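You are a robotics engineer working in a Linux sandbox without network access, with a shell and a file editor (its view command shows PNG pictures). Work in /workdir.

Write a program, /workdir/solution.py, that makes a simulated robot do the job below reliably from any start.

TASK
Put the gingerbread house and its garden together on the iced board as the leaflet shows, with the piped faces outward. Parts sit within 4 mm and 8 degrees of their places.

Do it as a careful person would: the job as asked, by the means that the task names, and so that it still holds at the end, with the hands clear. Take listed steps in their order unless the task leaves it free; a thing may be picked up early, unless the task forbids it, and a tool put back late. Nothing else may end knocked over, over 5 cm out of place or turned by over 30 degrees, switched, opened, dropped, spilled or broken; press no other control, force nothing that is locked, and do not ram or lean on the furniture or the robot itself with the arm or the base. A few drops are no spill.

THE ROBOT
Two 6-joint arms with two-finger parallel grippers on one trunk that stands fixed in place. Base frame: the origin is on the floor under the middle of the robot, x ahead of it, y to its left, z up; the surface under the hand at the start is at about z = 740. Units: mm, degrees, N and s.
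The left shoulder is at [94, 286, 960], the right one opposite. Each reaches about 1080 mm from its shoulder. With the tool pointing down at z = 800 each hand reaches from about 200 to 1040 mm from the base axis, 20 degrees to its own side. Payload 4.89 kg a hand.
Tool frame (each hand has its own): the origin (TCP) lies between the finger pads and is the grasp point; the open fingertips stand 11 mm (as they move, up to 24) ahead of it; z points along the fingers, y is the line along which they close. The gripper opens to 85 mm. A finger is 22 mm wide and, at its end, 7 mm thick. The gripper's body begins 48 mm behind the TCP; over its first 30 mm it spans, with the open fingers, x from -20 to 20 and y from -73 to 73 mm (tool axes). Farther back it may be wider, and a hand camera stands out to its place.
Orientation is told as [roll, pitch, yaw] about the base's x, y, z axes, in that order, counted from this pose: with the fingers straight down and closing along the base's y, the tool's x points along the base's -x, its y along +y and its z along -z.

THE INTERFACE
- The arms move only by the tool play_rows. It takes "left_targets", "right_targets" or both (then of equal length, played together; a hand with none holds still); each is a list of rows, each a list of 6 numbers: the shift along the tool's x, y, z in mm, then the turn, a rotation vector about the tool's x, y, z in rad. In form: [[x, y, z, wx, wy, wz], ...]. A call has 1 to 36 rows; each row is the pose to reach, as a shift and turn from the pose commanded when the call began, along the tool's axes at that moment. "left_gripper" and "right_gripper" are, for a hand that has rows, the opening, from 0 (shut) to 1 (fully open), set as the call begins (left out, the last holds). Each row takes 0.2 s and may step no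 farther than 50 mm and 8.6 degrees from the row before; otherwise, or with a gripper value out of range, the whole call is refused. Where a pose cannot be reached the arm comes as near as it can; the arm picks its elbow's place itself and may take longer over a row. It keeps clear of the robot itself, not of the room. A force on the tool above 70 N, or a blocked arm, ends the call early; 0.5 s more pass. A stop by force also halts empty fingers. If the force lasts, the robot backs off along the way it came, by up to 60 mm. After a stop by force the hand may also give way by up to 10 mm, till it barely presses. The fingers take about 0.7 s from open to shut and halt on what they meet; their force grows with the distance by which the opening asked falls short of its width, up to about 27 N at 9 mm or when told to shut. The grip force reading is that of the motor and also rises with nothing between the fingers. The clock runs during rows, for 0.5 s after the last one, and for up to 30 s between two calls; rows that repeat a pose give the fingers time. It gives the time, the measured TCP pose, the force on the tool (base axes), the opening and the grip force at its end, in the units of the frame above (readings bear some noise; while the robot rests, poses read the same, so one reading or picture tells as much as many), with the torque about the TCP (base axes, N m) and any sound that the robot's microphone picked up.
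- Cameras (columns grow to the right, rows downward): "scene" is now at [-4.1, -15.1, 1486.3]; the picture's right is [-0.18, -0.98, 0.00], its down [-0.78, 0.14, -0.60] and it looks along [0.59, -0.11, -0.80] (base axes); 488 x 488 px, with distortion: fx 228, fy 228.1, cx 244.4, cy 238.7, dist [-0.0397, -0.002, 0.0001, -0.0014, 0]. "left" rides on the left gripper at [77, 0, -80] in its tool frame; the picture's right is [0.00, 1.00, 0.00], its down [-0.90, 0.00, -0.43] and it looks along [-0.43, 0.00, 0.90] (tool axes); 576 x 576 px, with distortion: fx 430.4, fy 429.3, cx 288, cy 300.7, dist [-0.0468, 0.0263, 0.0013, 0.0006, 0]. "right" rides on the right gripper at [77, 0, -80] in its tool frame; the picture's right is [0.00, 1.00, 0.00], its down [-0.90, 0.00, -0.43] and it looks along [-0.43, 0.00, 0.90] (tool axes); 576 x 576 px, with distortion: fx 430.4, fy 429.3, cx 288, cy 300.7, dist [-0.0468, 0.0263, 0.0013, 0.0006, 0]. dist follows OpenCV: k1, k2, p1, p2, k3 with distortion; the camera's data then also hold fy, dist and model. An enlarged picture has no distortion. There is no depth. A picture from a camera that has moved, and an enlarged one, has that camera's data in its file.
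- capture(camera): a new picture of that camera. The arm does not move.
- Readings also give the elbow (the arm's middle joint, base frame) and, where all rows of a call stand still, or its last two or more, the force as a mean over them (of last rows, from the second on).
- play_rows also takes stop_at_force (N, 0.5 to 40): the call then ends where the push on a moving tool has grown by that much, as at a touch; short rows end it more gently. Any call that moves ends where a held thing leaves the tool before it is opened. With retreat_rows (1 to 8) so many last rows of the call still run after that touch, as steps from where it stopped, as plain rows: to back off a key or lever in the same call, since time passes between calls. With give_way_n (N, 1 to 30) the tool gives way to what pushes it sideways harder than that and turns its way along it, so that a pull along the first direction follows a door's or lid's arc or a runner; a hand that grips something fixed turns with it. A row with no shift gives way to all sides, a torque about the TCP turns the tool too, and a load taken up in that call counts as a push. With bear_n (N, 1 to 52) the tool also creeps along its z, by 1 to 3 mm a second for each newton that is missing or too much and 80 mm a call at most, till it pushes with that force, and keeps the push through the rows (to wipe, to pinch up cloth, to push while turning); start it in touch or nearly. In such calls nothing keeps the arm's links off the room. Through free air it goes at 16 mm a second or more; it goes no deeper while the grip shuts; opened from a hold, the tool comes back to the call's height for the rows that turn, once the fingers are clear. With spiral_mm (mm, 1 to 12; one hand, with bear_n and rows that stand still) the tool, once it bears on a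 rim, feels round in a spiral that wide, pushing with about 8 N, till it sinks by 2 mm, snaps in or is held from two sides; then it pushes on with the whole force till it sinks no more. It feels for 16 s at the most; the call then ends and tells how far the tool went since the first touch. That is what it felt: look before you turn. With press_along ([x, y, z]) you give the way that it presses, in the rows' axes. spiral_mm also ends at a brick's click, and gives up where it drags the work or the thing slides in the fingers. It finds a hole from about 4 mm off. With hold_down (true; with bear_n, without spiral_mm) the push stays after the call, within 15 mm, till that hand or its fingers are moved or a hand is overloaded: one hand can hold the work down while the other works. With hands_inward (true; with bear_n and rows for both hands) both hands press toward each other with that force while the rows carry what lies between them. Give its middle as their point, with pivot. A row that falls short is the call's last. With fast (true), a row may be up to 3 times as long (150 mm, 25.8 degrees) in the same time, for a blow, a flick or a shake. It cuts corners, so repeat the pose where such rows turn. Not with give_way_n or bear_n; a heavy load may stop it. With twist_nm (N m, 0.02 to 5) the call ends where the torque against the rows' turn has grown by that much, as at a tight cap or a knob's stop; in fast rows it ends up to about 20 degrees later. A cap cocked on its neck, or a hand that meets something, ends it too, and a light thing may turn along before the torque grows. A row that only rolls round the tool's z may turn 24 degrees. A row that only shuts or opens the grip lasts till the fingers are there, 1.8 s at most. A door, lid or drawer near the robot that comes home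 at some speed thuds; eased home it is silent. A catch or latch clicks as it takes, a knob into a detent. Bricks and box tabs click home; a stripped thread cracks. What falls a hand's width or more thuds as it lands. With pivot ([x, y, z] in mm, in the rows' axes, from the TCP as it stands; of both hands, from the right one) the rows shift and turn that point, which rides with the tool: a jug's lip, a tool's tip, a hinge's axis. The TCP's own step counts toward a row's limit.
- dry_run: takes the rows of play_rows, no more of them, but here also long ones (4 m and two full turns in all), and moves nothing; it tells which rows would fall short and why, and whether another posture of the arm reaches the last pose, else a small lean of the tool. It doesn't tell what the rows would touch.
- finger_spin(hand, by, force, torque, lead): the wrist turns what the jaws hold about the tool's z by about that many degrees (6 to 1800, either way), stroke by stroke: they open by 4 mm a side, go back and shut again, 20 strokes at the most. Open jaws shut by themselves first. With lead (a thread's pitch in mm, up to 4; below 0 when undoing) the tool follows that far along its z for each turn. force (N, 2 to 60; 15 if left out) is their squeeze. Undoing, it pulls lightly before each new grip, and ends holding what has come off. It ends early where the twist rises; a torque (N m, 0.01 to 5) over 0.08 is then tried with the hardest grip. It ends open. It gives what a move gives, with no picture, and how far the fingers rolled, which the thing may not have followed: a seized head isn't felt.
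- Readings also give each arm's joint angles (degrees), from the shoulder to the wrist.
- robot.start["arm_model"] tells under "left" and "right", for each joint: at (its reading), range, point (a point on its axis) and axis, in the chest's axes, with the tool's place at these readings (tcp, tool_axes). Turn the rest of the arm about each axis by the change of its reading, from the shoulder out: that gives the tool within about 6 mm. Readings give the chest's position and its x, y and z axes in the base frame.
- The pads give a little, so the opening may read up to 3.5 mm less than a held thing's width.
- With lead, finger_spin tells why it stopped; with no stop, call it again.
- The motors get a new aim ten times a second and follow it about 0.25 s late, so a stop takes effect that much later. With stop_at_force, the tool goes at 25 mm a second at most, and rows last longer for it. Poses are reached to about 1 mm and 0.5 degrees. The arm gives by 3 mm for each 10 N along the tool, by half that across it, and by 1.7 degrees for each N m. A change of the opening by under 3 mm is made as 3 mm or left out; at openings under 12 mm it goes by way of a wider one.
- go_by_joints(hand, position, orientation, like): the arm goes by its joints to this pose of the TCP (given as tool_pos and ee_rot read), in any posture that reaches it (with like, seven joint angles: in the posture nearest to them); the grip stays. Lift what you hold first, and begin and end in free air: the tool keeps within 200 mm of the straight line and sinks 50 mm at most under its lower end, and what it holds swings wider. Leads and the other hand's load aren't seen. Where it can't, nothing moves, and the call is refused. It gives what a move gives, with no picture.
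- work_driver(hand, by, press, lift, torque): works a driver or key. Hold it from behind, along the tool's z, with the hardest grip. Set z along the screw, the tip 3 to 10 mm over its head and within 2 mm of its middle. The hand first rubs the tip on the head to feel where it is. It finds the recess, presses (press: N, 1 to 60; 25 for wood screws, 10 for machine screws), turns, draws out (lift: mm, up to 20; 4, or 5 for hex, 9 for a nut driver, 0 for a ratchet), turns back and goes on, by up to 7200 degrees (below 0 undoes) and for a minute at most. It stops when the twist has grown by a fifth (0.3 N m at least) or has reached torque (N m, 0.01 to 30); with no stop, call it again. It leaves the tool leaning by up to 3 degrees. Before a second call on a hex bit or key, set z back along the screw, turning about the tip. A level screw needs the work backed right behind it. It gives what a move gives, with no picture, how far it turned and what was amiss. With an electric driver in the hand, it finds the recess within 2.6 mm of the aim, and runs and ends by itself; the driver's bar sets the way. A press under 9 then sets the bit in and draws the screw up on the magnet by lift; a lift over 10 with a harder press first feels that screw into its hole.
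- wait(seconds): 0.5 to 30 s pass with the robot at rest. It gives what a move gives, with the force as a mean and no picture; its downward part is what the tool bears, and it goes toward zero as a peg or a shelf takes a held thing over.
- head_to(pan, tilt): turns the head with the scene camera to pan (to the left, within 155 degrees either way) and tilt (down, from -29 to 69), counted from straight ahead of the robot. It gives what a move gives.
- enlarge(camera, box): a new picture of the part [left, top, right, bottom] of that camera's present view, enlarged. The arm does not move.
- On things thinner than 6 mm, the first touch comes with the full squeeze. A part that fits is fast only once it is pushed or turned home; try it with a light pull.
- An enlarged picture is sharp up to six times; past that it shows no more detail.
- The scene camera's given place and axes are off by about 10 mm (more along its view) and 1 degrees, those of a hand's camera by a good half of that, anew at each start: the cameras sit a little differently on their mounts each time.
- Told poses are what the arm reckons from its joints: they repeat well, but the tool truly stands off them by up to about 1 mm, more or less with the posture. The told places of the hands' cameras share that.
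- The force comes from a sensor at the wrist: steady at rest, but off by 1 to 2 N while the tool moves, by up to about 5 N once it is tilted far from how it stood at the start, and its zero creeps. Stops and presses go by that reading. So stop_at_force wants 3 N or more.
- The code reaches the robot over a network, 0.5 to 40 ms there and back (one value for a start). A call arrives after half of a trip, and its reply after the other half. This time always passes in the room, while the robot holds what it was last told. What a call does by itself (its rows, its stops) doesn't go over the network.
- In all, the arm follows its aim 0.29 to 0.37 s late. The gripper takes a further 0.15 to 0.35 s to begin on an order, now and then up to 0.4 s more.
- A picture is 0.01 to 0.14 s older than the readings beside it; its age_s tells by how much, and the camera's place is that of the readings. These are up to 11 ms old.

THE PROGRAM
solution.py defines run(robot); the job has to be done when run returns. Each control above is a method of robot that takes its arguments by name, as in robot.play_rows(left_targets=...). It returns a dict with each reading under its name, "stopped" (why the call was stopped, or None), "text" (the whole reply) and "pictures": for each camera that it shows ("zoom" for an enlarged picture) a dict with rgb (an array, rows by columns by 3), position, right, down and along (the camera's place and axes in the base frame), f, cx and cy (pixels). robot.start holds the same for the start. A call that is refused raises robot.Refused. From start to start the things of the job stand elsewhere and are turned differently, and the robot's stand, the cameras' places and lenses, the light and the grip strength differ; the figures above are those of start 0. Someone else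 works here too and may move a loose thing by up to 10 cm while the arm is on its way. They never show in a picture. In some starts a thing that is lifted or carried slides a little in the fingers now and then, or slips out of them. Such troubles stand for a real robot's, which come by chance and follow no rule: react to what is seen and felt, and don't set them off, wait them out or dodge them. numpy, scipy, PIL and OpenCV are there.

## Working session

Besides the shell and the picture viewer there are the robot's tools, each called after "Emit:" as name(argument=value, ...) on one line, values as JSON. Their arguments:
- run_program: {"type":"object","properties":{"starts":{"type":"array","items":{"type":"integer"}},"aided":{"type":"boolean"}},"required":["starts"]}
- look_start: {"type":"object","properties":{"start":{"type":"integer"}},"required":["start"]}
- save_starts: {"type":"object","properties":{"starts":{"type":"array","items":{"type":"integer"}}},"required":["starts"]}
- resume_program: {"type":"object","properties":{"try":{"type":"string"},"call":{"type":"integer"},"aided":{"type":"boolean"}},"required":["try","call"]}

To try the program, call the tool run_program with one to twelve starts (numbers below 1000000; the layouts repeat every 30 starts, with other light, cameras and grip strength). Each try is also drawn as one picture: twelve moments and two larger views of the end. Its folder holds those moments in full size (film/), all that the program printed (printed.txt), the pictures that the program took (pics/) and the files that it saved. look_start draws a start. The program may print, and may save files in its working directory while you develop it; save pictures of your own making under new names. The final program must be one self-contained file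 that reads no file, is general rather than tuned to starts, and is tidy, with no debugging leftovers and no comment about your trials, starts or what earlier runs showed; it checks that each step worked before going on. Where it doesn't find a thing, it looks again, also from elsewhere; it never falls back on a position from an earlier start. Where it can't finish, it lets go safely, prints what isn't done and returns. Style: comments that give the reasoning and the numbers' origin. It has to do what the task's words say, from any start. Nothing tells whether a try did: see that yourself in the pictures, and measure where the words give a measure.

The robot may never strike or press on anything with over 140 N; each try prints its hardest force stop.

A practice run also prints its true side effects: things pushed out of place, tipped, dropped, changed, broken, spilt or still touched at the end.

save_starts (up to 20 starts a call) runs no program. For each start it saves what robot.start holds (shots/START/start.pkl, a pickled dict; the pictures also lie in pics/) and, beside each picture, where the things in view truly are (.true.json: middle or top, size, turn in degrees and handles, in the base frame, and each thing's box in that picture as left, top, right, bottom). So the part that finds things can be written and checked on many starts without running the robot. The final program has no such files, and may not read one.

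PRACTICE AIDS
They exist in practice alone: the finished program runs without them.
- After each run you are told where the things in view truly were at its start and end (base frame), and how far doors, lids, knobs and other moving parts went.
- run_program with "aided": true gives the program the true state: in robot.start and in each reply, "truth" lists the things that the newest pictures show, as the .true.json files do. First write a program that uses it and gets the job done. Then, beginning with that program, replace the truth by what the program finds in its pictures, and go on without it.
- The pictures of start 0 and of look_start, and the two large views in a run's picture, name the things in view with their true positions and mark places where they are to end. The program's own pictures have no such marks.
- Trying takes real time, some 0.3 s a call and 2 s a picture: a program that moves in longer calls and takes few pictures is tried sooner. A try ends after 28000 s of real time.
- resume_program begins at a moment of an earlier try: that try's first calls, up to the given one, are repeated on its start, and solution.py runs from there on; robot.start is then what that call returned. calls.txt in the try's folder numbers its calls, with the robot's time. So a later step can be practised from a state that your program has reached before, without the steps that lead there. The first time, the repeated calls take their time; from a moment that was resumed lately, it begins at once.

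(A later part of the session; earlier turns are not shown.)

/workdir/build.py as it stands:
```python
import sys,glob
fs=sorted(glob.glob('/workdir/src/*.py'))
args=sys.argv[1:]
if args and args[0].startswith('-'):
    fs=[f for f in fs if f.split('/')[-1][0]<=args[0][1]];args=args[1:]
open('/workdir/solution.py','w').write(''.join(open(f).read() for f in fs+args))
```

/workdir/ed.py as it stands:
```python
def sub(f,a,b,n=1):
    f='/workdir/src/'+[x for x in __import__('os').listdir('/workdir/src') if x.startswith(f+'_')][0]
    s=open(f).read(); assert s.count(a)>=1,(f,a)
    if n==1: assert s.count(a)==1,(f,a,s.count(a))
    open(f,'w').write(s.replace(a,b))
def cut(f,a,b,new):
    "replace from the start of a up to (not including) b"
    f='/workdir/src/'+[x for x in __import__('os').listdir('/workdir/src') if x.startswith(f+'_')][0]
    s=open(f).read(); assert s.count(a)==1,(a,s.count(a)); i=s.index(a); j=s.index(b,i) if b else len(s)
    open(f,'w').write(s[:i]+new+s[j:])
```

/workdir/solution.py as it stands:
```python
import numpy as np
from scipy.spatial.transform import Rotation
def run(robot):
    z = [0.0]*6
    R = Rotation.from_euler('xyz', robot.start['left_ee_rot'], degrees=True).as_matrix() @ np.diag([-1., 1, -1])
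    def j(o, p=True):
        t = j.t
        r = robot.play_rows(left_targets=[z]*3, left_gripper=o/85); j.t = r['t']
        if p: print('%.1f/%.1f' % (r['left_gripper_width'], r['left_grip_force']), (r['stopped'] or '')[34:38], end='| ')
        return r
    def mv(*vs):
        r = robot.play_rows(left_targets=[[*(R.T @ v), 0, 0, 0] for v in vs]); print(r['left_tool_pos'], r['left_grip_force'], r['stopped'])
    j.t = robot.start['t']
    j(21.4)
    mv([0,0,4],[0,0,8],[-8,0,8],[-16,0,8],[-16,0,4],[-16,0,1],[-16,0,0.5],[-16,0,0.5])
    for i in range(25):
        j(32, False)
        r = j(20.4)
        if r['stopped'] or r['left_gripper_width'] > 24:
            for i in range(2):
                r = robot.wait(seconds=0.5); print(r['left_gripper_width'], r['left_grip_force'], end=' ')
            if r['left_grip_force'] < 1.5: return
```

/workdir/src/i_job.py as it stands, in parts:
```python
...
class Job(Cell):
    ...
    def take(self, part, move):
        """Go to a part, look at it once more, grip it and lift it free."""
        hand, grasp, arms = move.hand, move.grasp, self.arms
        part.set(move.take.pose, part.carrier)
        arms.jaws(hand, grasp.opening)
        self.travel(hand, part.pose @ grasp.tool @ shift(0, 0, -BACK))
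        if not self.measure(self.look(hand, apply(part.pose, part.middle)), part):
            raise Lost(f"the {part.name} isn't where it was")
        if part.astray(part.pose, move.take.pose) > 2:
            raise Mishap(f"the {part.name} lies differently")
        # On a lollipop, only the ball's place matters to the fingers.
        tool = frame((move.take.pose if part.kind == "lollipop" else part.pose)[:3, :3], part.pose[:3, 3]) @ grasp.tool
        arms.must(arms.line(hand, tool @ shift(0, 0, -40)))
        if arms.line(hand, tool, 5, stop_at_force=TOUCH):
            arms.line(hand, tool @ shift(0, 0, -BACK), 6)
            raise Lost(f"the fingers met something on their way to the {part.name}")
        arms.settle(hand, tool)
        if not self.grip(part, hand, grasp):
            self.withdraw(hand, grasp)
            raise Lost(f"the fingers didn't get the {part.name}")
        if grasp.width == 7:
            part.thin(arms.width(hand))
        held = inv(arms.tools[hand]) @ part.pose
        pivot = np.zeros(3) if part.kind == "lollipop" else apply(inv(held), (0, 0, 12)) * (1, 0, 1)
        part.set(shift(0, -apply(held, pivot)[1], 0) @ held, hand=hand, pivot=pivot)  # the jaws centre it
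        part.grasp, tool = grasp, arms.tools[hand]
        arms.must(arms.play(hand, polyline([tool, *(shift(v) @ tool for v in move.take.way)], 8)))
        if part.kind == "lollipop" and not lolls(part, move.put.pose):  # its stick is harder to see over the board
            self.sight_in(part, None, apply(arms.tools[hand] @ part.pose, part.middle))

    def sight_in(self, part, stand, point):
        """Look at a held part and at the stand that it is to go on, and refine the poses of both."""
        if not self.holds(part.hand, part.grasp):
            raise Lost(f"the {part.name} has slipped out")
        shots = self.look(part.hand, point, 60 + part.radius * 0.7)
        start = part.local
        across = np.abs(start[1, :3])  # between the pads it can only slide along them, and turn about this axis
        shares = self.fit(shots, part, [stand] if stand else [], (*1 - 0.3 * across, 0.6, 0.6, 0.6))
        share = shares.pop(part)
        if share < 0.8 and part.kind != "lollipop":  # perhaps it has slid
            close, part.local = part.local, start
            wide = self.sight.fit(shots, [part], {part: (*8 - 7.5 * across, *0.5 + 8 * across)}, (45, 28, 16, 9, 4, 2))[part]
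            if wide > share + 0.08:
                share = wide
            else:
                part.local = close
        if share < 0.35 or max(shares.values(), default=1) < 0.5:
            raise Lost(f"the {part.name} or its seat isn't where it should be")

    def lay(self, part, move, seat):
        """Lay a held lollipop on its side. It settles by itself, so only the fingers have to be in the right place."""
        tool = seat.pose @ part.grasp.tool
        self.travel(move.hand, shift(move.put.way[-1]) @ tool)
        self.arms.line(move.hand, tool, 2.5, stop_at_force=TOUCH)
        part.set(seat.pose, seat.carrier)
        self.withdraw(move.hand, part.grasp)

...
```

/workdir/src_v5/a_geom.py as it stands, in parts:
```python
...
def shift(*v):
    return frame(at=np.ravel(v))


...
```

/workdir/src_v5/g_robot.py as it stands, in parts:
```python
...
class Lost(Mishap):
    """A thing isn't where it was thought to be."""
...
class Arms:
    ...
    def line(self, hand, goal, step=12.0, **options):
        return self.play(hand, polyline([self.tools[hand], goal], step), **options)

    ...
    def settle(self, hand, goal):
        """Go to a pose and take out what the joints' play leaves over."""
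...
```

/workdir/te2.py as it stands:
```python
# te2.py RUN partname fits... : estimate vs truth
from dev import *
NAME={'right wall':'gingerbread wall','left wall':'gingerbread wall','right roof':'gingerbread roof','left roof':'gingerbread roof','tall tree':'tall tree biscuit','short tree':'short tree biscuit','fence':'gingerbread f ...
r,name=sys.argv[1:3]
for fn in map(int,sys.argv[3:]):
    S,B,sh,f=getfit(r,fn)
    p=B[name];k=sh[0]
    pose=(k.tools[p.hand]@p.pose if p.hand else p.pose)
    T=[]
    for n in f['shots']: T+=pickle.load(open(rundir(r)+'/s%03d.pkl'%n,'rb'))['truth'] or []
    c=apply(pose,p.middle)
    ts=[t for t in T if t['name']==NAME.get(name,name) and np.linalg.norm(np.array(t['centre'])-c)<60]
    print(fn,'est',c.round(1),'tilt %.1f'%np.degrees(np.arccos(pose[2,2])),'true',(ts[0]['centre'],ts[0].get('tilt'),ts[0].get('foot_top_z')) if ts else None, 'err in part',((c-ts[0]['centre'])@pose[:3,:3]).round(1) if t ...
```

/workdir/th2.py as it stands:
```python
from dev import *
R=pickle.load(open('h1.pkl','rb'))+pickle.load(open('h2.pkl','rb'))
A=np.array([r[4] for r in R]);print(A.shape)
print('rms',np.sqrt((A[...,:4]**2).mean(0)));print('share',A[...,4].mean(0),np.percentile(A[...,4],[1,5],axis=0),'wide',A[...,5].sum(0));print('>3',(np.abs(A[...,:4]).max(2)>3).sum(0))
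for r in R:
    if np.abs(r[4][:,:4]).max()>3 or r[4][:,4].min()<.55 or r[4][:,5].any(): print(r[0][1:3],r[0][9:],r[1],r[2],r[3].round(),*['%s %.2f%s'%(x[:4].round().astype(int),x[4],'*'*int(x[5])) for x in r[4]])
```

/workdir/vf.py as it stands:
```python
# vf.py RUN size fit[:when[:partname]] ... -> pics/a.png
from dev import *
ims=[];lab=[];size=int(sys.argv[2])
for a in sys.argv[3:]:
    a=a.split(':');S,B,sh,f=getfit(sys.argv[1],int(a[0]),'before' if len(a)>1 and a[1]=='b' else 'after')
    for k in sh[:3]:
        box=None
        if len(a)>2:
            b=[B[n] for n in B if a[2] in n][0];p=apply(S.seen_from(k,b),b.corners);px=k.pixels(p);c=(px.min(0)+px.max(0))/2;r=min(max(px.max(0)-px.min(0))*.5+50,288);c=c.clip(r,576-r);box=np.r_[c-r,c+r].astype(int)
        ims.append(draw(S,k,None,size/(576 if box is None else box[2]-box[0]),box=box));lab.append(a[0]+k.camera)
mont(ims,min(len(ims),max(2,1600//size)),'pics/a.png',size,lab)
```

```bash
cd /workdir && export OMP_NUM_THREADS=1 OPENBLAS_NUM_THREADS=1 && cat > t.py <<'EOF'
from ed import *
cut('i','''        start = part.local
        across = np.abs(start[1, :3])''','''    def lay(self''','''        start, stands = part.local, [stand] if stand else []
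        across = np.abs(start[1, :3])  # between the pads it can only slide along them, and turn about this axis
        snug = (*2 - 1.3 * across, *0.6 + across)
        shares = self.fit(shots, part, stands, snug)
        if shares[part] < 0.9 and part.kind != "lollipop":  # perhaps it has slid a long way
            near, part.local = part.local, start
            self.sight.fit(shots, [part], {part: (*12 - 11.5 * across, *0.5 + 4 * across)}, (60, 40, 25, 16, 9))
            others = self.fit(shots, part, stands, snug)
            if others[part] > shares[part] + 0.08:
                shares = others
            else:
                part.local = near
        if shares.pop(part) < 0.35 or max(shares.values(), default=1) < 0.5:
            raise Lost(f"the {part.name} or its seat isn't where it should be")

''')
EOF
python3 t.py
cat runs/033_start5/printed.txt runs/033_start19/printed.txt; grep -n -E "STOP|MISHAP|SOUND" runs/033_start5/log.txt runs/033_start19/log.txt | cut -c1-220
```

```text
Trying again, as the yellow lollipop isn't where it was.
The house and its garden are together.
Trying again, as the fingers met something on their way to the red lollipop.
The house and its garden are together.
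runs/033_start5/log.txt:45:   STOP call 129 stopped in row 8 (right hand): the force on the tool changed by as much as was asked; the commanded pose now lies on the row's lin [1.2, -2.5, 0.7] [-1.1, 1.2, 0.4]
runs/033_start5/log.txt:147:   STOP call 357 stopped in row 6 (right hand): the force on the tool changed by as much as was asked; the commanded pose now lies on the row's lin [1.0, -1.3, 0.2] [-1.1, -0.5, -0.2]
runs/033_start5/log.txt:152:   STOP call 368 stopped in row 6 (right hand): the force on the tool changed by as much as was asked; the commanded pose now lies on the row's lin [0.8, -1.5, 0.2] [-0.1, -0.2, -0.6]
runs/033_start5/log.txt:224:MISHAP call 517 the yellow lollipop isn't where it was
runs/033_start19/log.txt:107:   STOP call 291 stopped in row 7 (left hand): the force on the tool changed by as much as was asked; the commanded pose now lies on the row's line [0.8, 0.3, 1.0] [0.4, 0.4, 0.8]
runs/033_start19/log.txt:141:   STOP call 363 stopped in row 6 (left hand): the force on the tool changed by as much as was asked; the commanded pose now lies on the row's line [0.0, -0.1, -0.2] [-0.3, 0.8, 0.6]
runs/033_start19/log.txt:144:   STOP call 374 stopped in row 7 (left hand): the force on the tool changed by as much as was asked; the commanded pose now lies on the row's line [0.5, 0.1, -0.8] [0.1, 0.7, 0.2]
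runs/033_start19/log.txt:164:   STOP call 413 stopped in row 8 (left hand): the force on the tool changed by as much as was asked; the commanded pose now lies on the row's line [0.6, -0.1, 0.3] [0.2, 0.6, 0.7]
runs/033_start19/log.txt:207:   STOP call 520 stopped in row 9 (right hand): the force on the tool changed by as much as was asked; the commanded pose now lies on the row's lin [-0.1, -0.9, -0.4] [0.3, 0.4, 1.3]
runs/033_start19/log.txt:208:MISHAP call 521 the fingers met something on their way to the red lollipop
```

```bash
cd /workdir && export OMP_NUM_THREADS=1 OPENBLAS_NUM_THREADS=1 && sed -n '218,240p' runs/033_start5/log.txt | cut -c1-170; echo; sed -n '200,226p' runs/033_start19/log.txt | cut -c1-170;  sed -n '138,156p' runs/033_start5/log.txt | cut -c1-170
```

```text
   => off [   1.     0.2   -0.9   -0.9    0.2 -134.3] 0.34
plan call 508 yellow lollipop 
   cost 5.1 moves 1
take call 511 yellow lollipop ('left', 'last', 'tilt 58/34')
   fit 93 [198, 199, 200] garden rack [-0.2  0.5 -0.   0.   0.  -0. ] 0.96; max 0.96
   fit 94 [198, 199, 200] yellow lollipop [-0.   0.  -0.1 -0.3  0.2 -0. ] 0.12; max 0.12
MISHAP call 517 the yellow lollipop isn't where it was
search call 517 yellow lollipop 
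   fit 95 [201, 202, 203] board [-0.2  0.1  0.   0.   0.  -0. ] 0.76; max 0.97
   fit 96 [201, 202, 203] house rack [ 0.1  1.3  0.   0.   0.  -0.2] 0.98; max 0.98
   fit 97 [201, 202, 203] garden rack [ 0. -0.  0.  0.  0.  0.] 0.96; max 0.96
   fit 98 [201, 202, 203] leaflet [-0.9 -0.2  0.   0.   0.   0. ] 0.83; max 0.83
   fit 99 [201, 202, 203] yellow lollipop [ 0.  -0.   0.1 -0.5  0.7 -0. ] 0.96; max 0.96
   fit 100 [207, 208, 209] yellow lollipop [ 0.  -0.   0.1  0.9 -1.4  0. ] 0.96; max 0.96
   mounts [-5.47  2.94  1.61  0.    0.34 -0.02] [ 2.26 -2.26  2.43  0.29  0.06  0.16]
   board [ 686.1 -300.9  739.5] -91.0; house rack [ 692.5 -554.4  738.8] 84.0; garden rack [729.1 -14.  739.1] 100.9; leaflet [ 411.5 -232.7  742.1] 95.4; red lollipop [ 
plan call 539 yellow lollipop 
   cost 10.2 moves 1
take call 539 yellow lollipop ('left', 'last', 'tilt 29/54')
   fit 101 [210, 211, 212] garden rack [ 1.2 -0.7 -0.3  0.   0.   0.1] 0.96; max 0.96
   fit 102 [210, 211, 212] yellow lollipop [-0.   0.   0.  -0.7  0.7  0. ] 0.97; max 0.97
   jaws 20.4 -> 22.1, 3.6 N
   fit 103 [213, 214, 215] max 0.00

   fit 71 [192, 193, 194] fence [ 0.1  0.3 -0.1 -2.1 -0.   0.2] 0.57; board [-0.1  0.3  1.3  0.   0.  -0.1] 0.81; max 0.94
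   => off [-0.6  0.2  2.   1.6  0.5  0.2] 0.52
plan call 509 red lollipop 
   cost 24.6 moves 2
take call 512 red lollipop ('right', 'spare', 'tilt 29/30')
   fit 72 [195, 196, 197] board [ 0.1 -0.2  0.1  0.   0.   0.1] 0.87; max 0.97
   fit 73 [195, 196, 197] red lollipop [ 0.  -0.1  0.   0.  -0.1  0. ] 0.99; max 0.99
   STOP call 520 stopped in row 9 (right hand): the force on the tool changed by as much as was asked; the commanded pose now lies on the row's lin [-0.1, -0.9, -0.4] [0.
MISHAP call 521 the fingers met something on their way to the red lollipop
search call 521 red lollipop 
   fit 74 [198, 199, 200] board [ 0.5  0.4  0.   0.   0.  -0.1] 0.76; max 0.96
   fit 75 [198, 199, 200] house rack [-0.5  0.8  0.   0.   0.  -0.1] 1.00; max 1.00
   fit 76 [198, 199, 200] garden rack [ 1.   0.2  0.   0.   0.  -0.1] 0.92; max 0.92
   fit 77 [198, 199, 200] leaflet [-0.3 -0.9  0.   0.   0.  -0. ] 0.81; max 0.81
   fit 78 [198, 199, 200] red lollipop [ 0.2 -0.1  0.2 -1.8 -1.6  0. ] 0.99; max 0.99
   fit 79 [204, 205, 206] red lollipop [ 0.2 -0.1  0.3 -0.8  1.   0. ] 0.96; max 0.96
   mounts [ -0.24   6.47 -10.83   0.14  -0.04  -0.68] [-1.28  3.05 10.35  0.09 -0.03 -0.05]
   board [805.7 -94.4 739.4] 4.4; house rack [ 837.7 -415.2  739.1] 118.5; garden rack [847.6 148.8 739.7] 85.1; leaflet [ 529.8 -189.9  741.7] 95.4; red lollipop [ 960.6
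plan call 544 red lollipop 
   cost 9.0 moves 1
take call 544 red lollipop ('right', 'last', 'tilt 22/58')
   fit 80 [207, 208, 209] board [-0.9  0.7  0.2  0.   0.   0. ] 0.86; max 0.98
   fit 81 [207, 208, 209] red lollipop [ 0.1 -0.   0.   0.8 -0.1  0. ] 0.98; max 0.98
   jaws 20.4 -> 22.1, 3.3 N
   fit 82 [210, 211, 212] max 0.00
   fit 83 [210, 211, 212] red lollipop [-0.  -0.1 -0.1  0.5 -1.  -0. ] 0.88; max 0.00
   width 22.1 force 3.0
   jaws 4.4 -> 6.7, 10.8 N
   width 6.7 force 11.6
put call 340 tall tree ('right', 'last', 'tilt 15/15')
peer call 342 tall tree 
   idle at [ 489.  -28. 1019.]
   fit 54 [132, 133, 134] tall tree [-0.1  0.7 -0.6  0.2  0.3  0. ] 0.75; board [-0.1  3.  -0.2  0.   0.  -0.1] 0.86; max 0.96
   fit 55 [132, 133, 134] tall tree [ 0.5  0.7 -1.2  0.2  0.3  0.1] 0.72; max 0.00
   fit 56 [135, 136, 137] tall tree [ 0.3  0.2 -0.2  0.2  0.1  0.2] 0.78; board [ 0.2 -0.3 -0.3  0.   0.  -0. ] 0.85; max 0.93
   fit 57 [135, 136, 137] tall tree [ 0.4  0.2 -0.7  0.1  0.3  0.2] 0.74; max 0.00
   STOP call 357 stopped in row 6 (right hand): the force on the tool changed by as much as was asked; the commanded pose now lies on the row's lin [1.0, -1.3, 0.2] [-1.1
   fit 58 [138, 139, 140] tall tree [ 0.1 -0.1 -0.2 -0.2  0.2  0.1] 0.79; board [ 0.1  0.1 -0.3  0.   0.   0. ] 0.84; max 0.94
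   fit 59 [138, 139, 140] tall tree [ 0.1  0.  -0.5 -0.1  0.3  0.2] 0.79; max 0.00
   fit 60 [141, 142, 143] tall tree [-0.1  0.1  0.2  0.  -0.   0.1] 0.79; board [ 0.1 -0.1 -0.4  0.   0.  -0. ] 0.84; max 0.93
   fit 61 [141, 142, 143] tall tree [ 0.   0.2  0.1  0.2 -0.1  0.1] 0.78; max 0.00
   STOP call 368 stopped in row 6 (right hand): the force on the tool changed by as much as was asked; the commanded pose now lies on the row's lin [0.8, -1.5, 0.2] [-0.1
feel_in call 368 right
    None
   fit 62 [144, 145, 146] tall tree [-0.1  0.3  0.9  0.1  0.4  0.2] 0.78; board [ 0.1  1.7 -0.6  0.   0.  -0.6] 0.83; max 0.91
   fit 63 [144, 145, 146] tall tree [-0.6  0.3  1.   0.1  1.3  0.2] 0.78; max 0.00
```

```bash
cd /workdir && export OMP_NUM_THREADS=1 OPENBLAS_NUM_THREADS=1 && python3 te2.py 033_start5 "tall tree" 54 56 58 60 62 && python3 vf.py 033_start5 400 94:a:yellow 54:a:tall 60:a:tall && cp pics/a.png pics/b.png && python3 vf.py 033_start19 400 73:a:red && python3 -c "
from PIL import Image
a=Image.open('pics/b.png');b=Image.open('pics/a.png');c=Image.new('RGB',(a.width,a.height));c.paste(a,(0,0));c.paste(b,(400,800));c.save('pics/a.png')"
```

```text
54 est [ 635.9 -202.1  833.5] tilt 0.2 true ([635.0, -201.0, 835.0], 0, [791.0, 879.0]) err in part [ 1.1  0.9 -1.5] board z 739.0
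56 est [ 639.1 -202.1  815.6] tilt 0.3 true ([638.0, -201.0, 817.0], 1, [773.0, 861.0]) err in part [ 1.1  1.1 -1.4] board z 738.9
58 est [ 638.4 -201.8  806.9] tilt 0.6 true ([638.0, -201.0, 809.0], 1, [765.0, 853.0]) err in part [ 0.8  0.4 -2.1] board z 738.9
60 est [ 638.4 -202.   815.6] tilt 0.5 true ([638.0, -201.0, 818.0], 0, [773.0, 862.0]) err in part [ 1.   0.4 -2.4] board z 738.8
62 est [ 638.5 -203.2  797.5] tilt 0.4 true ([638.0, -202.0, 800.0], 1, [756.0, 844.0]) err in part [ 1.2  0.5 -2.5] board z 738.6
```

View /workdir/pics/a.png

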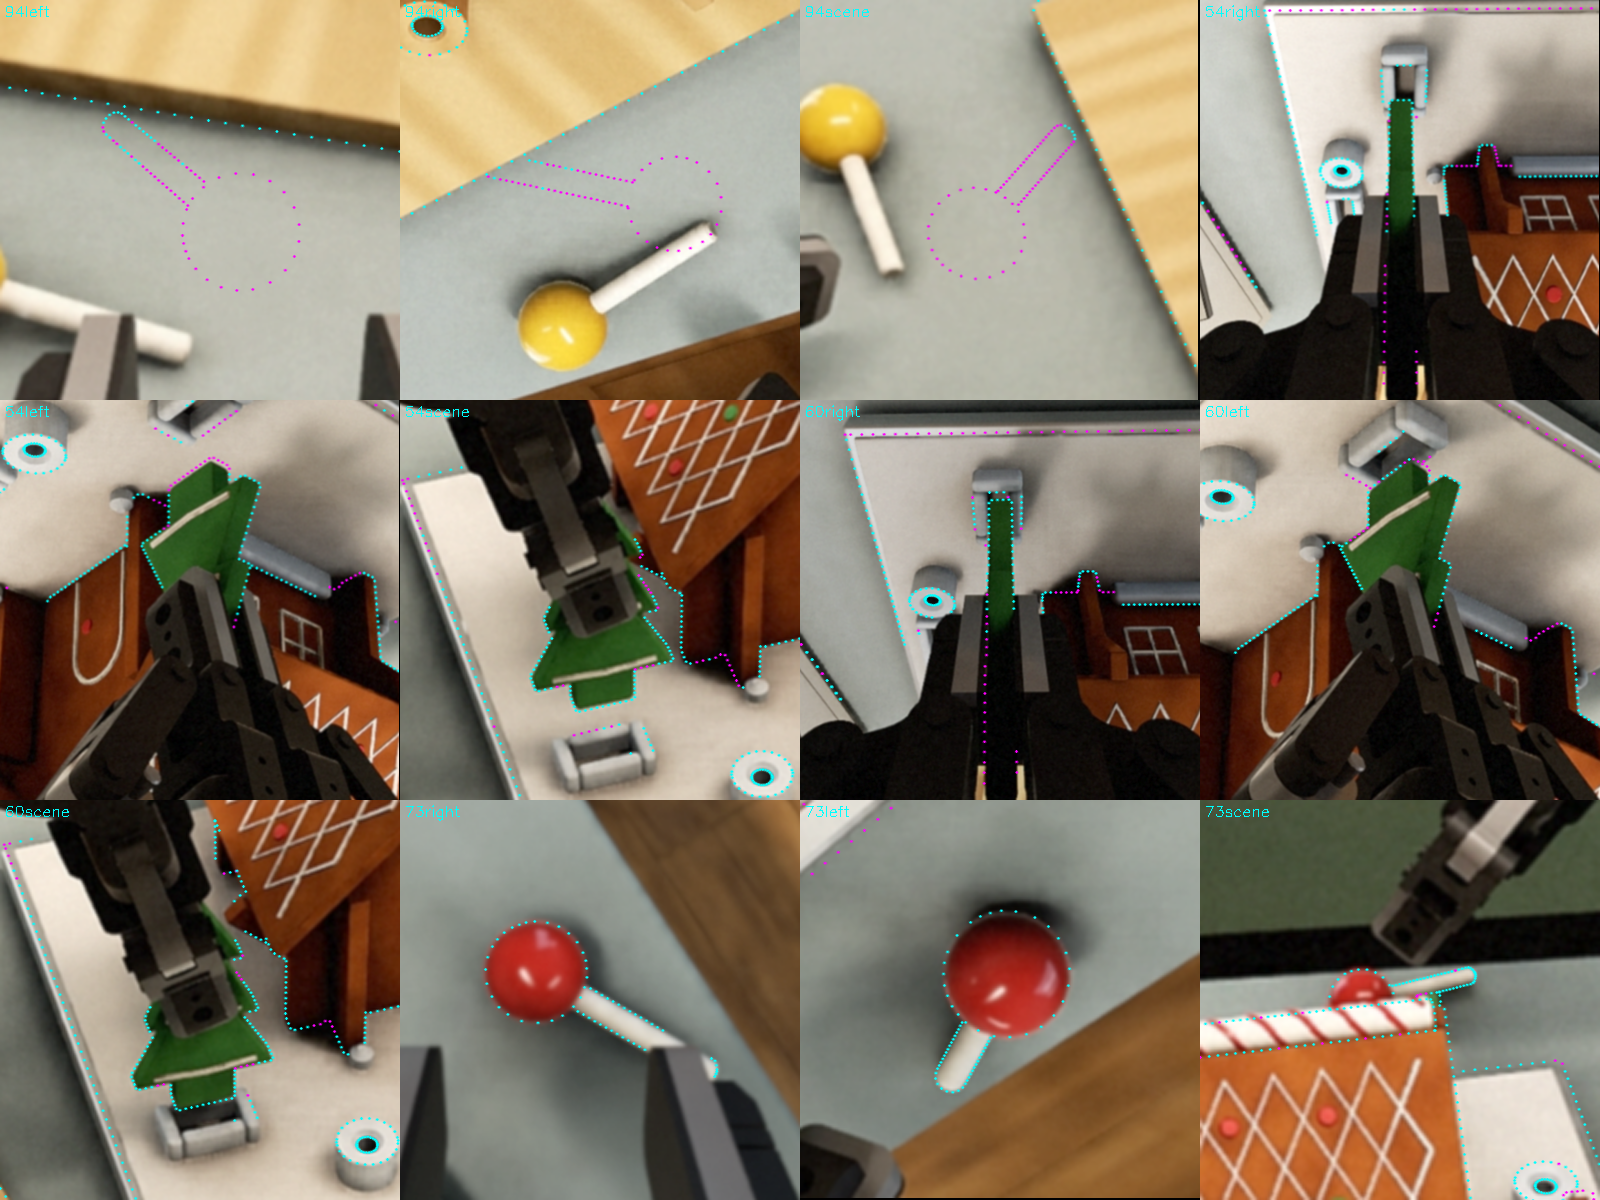

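```bash
cd /workdir && cat > t.py <<'EOF'
from ed import *
sub('i','''        if arms.line(hand, tool, 5, stop_at_force=TOUCH):
            arms.line(hand, tool @ shift(0, 0, -BACK), 6)
            raise Lost(f"the fingers met something on their way to the {part.name}")
        arms.settle(hand, tool)
''','''        if arms.line(hand, tool, 5, stop_at_force=TOUCH):
            if gap(arms.tools[hand], tool)[0] > 2.5:
                arms.line(hand, tool @ shift(0, 0, -BACK), 6)
                raise Lost(f"the fingers met something on their way to the {part.name}")
            tool = arms.tools[hand] @ shift(0, 0, -1.5)  # it was only the ground under the part
        arms.settle(hand, tool)
''')
EOF
python3 t.py && python3 build.py hooks.py && python3 -c "import solution"
```

```text
(no output)
```

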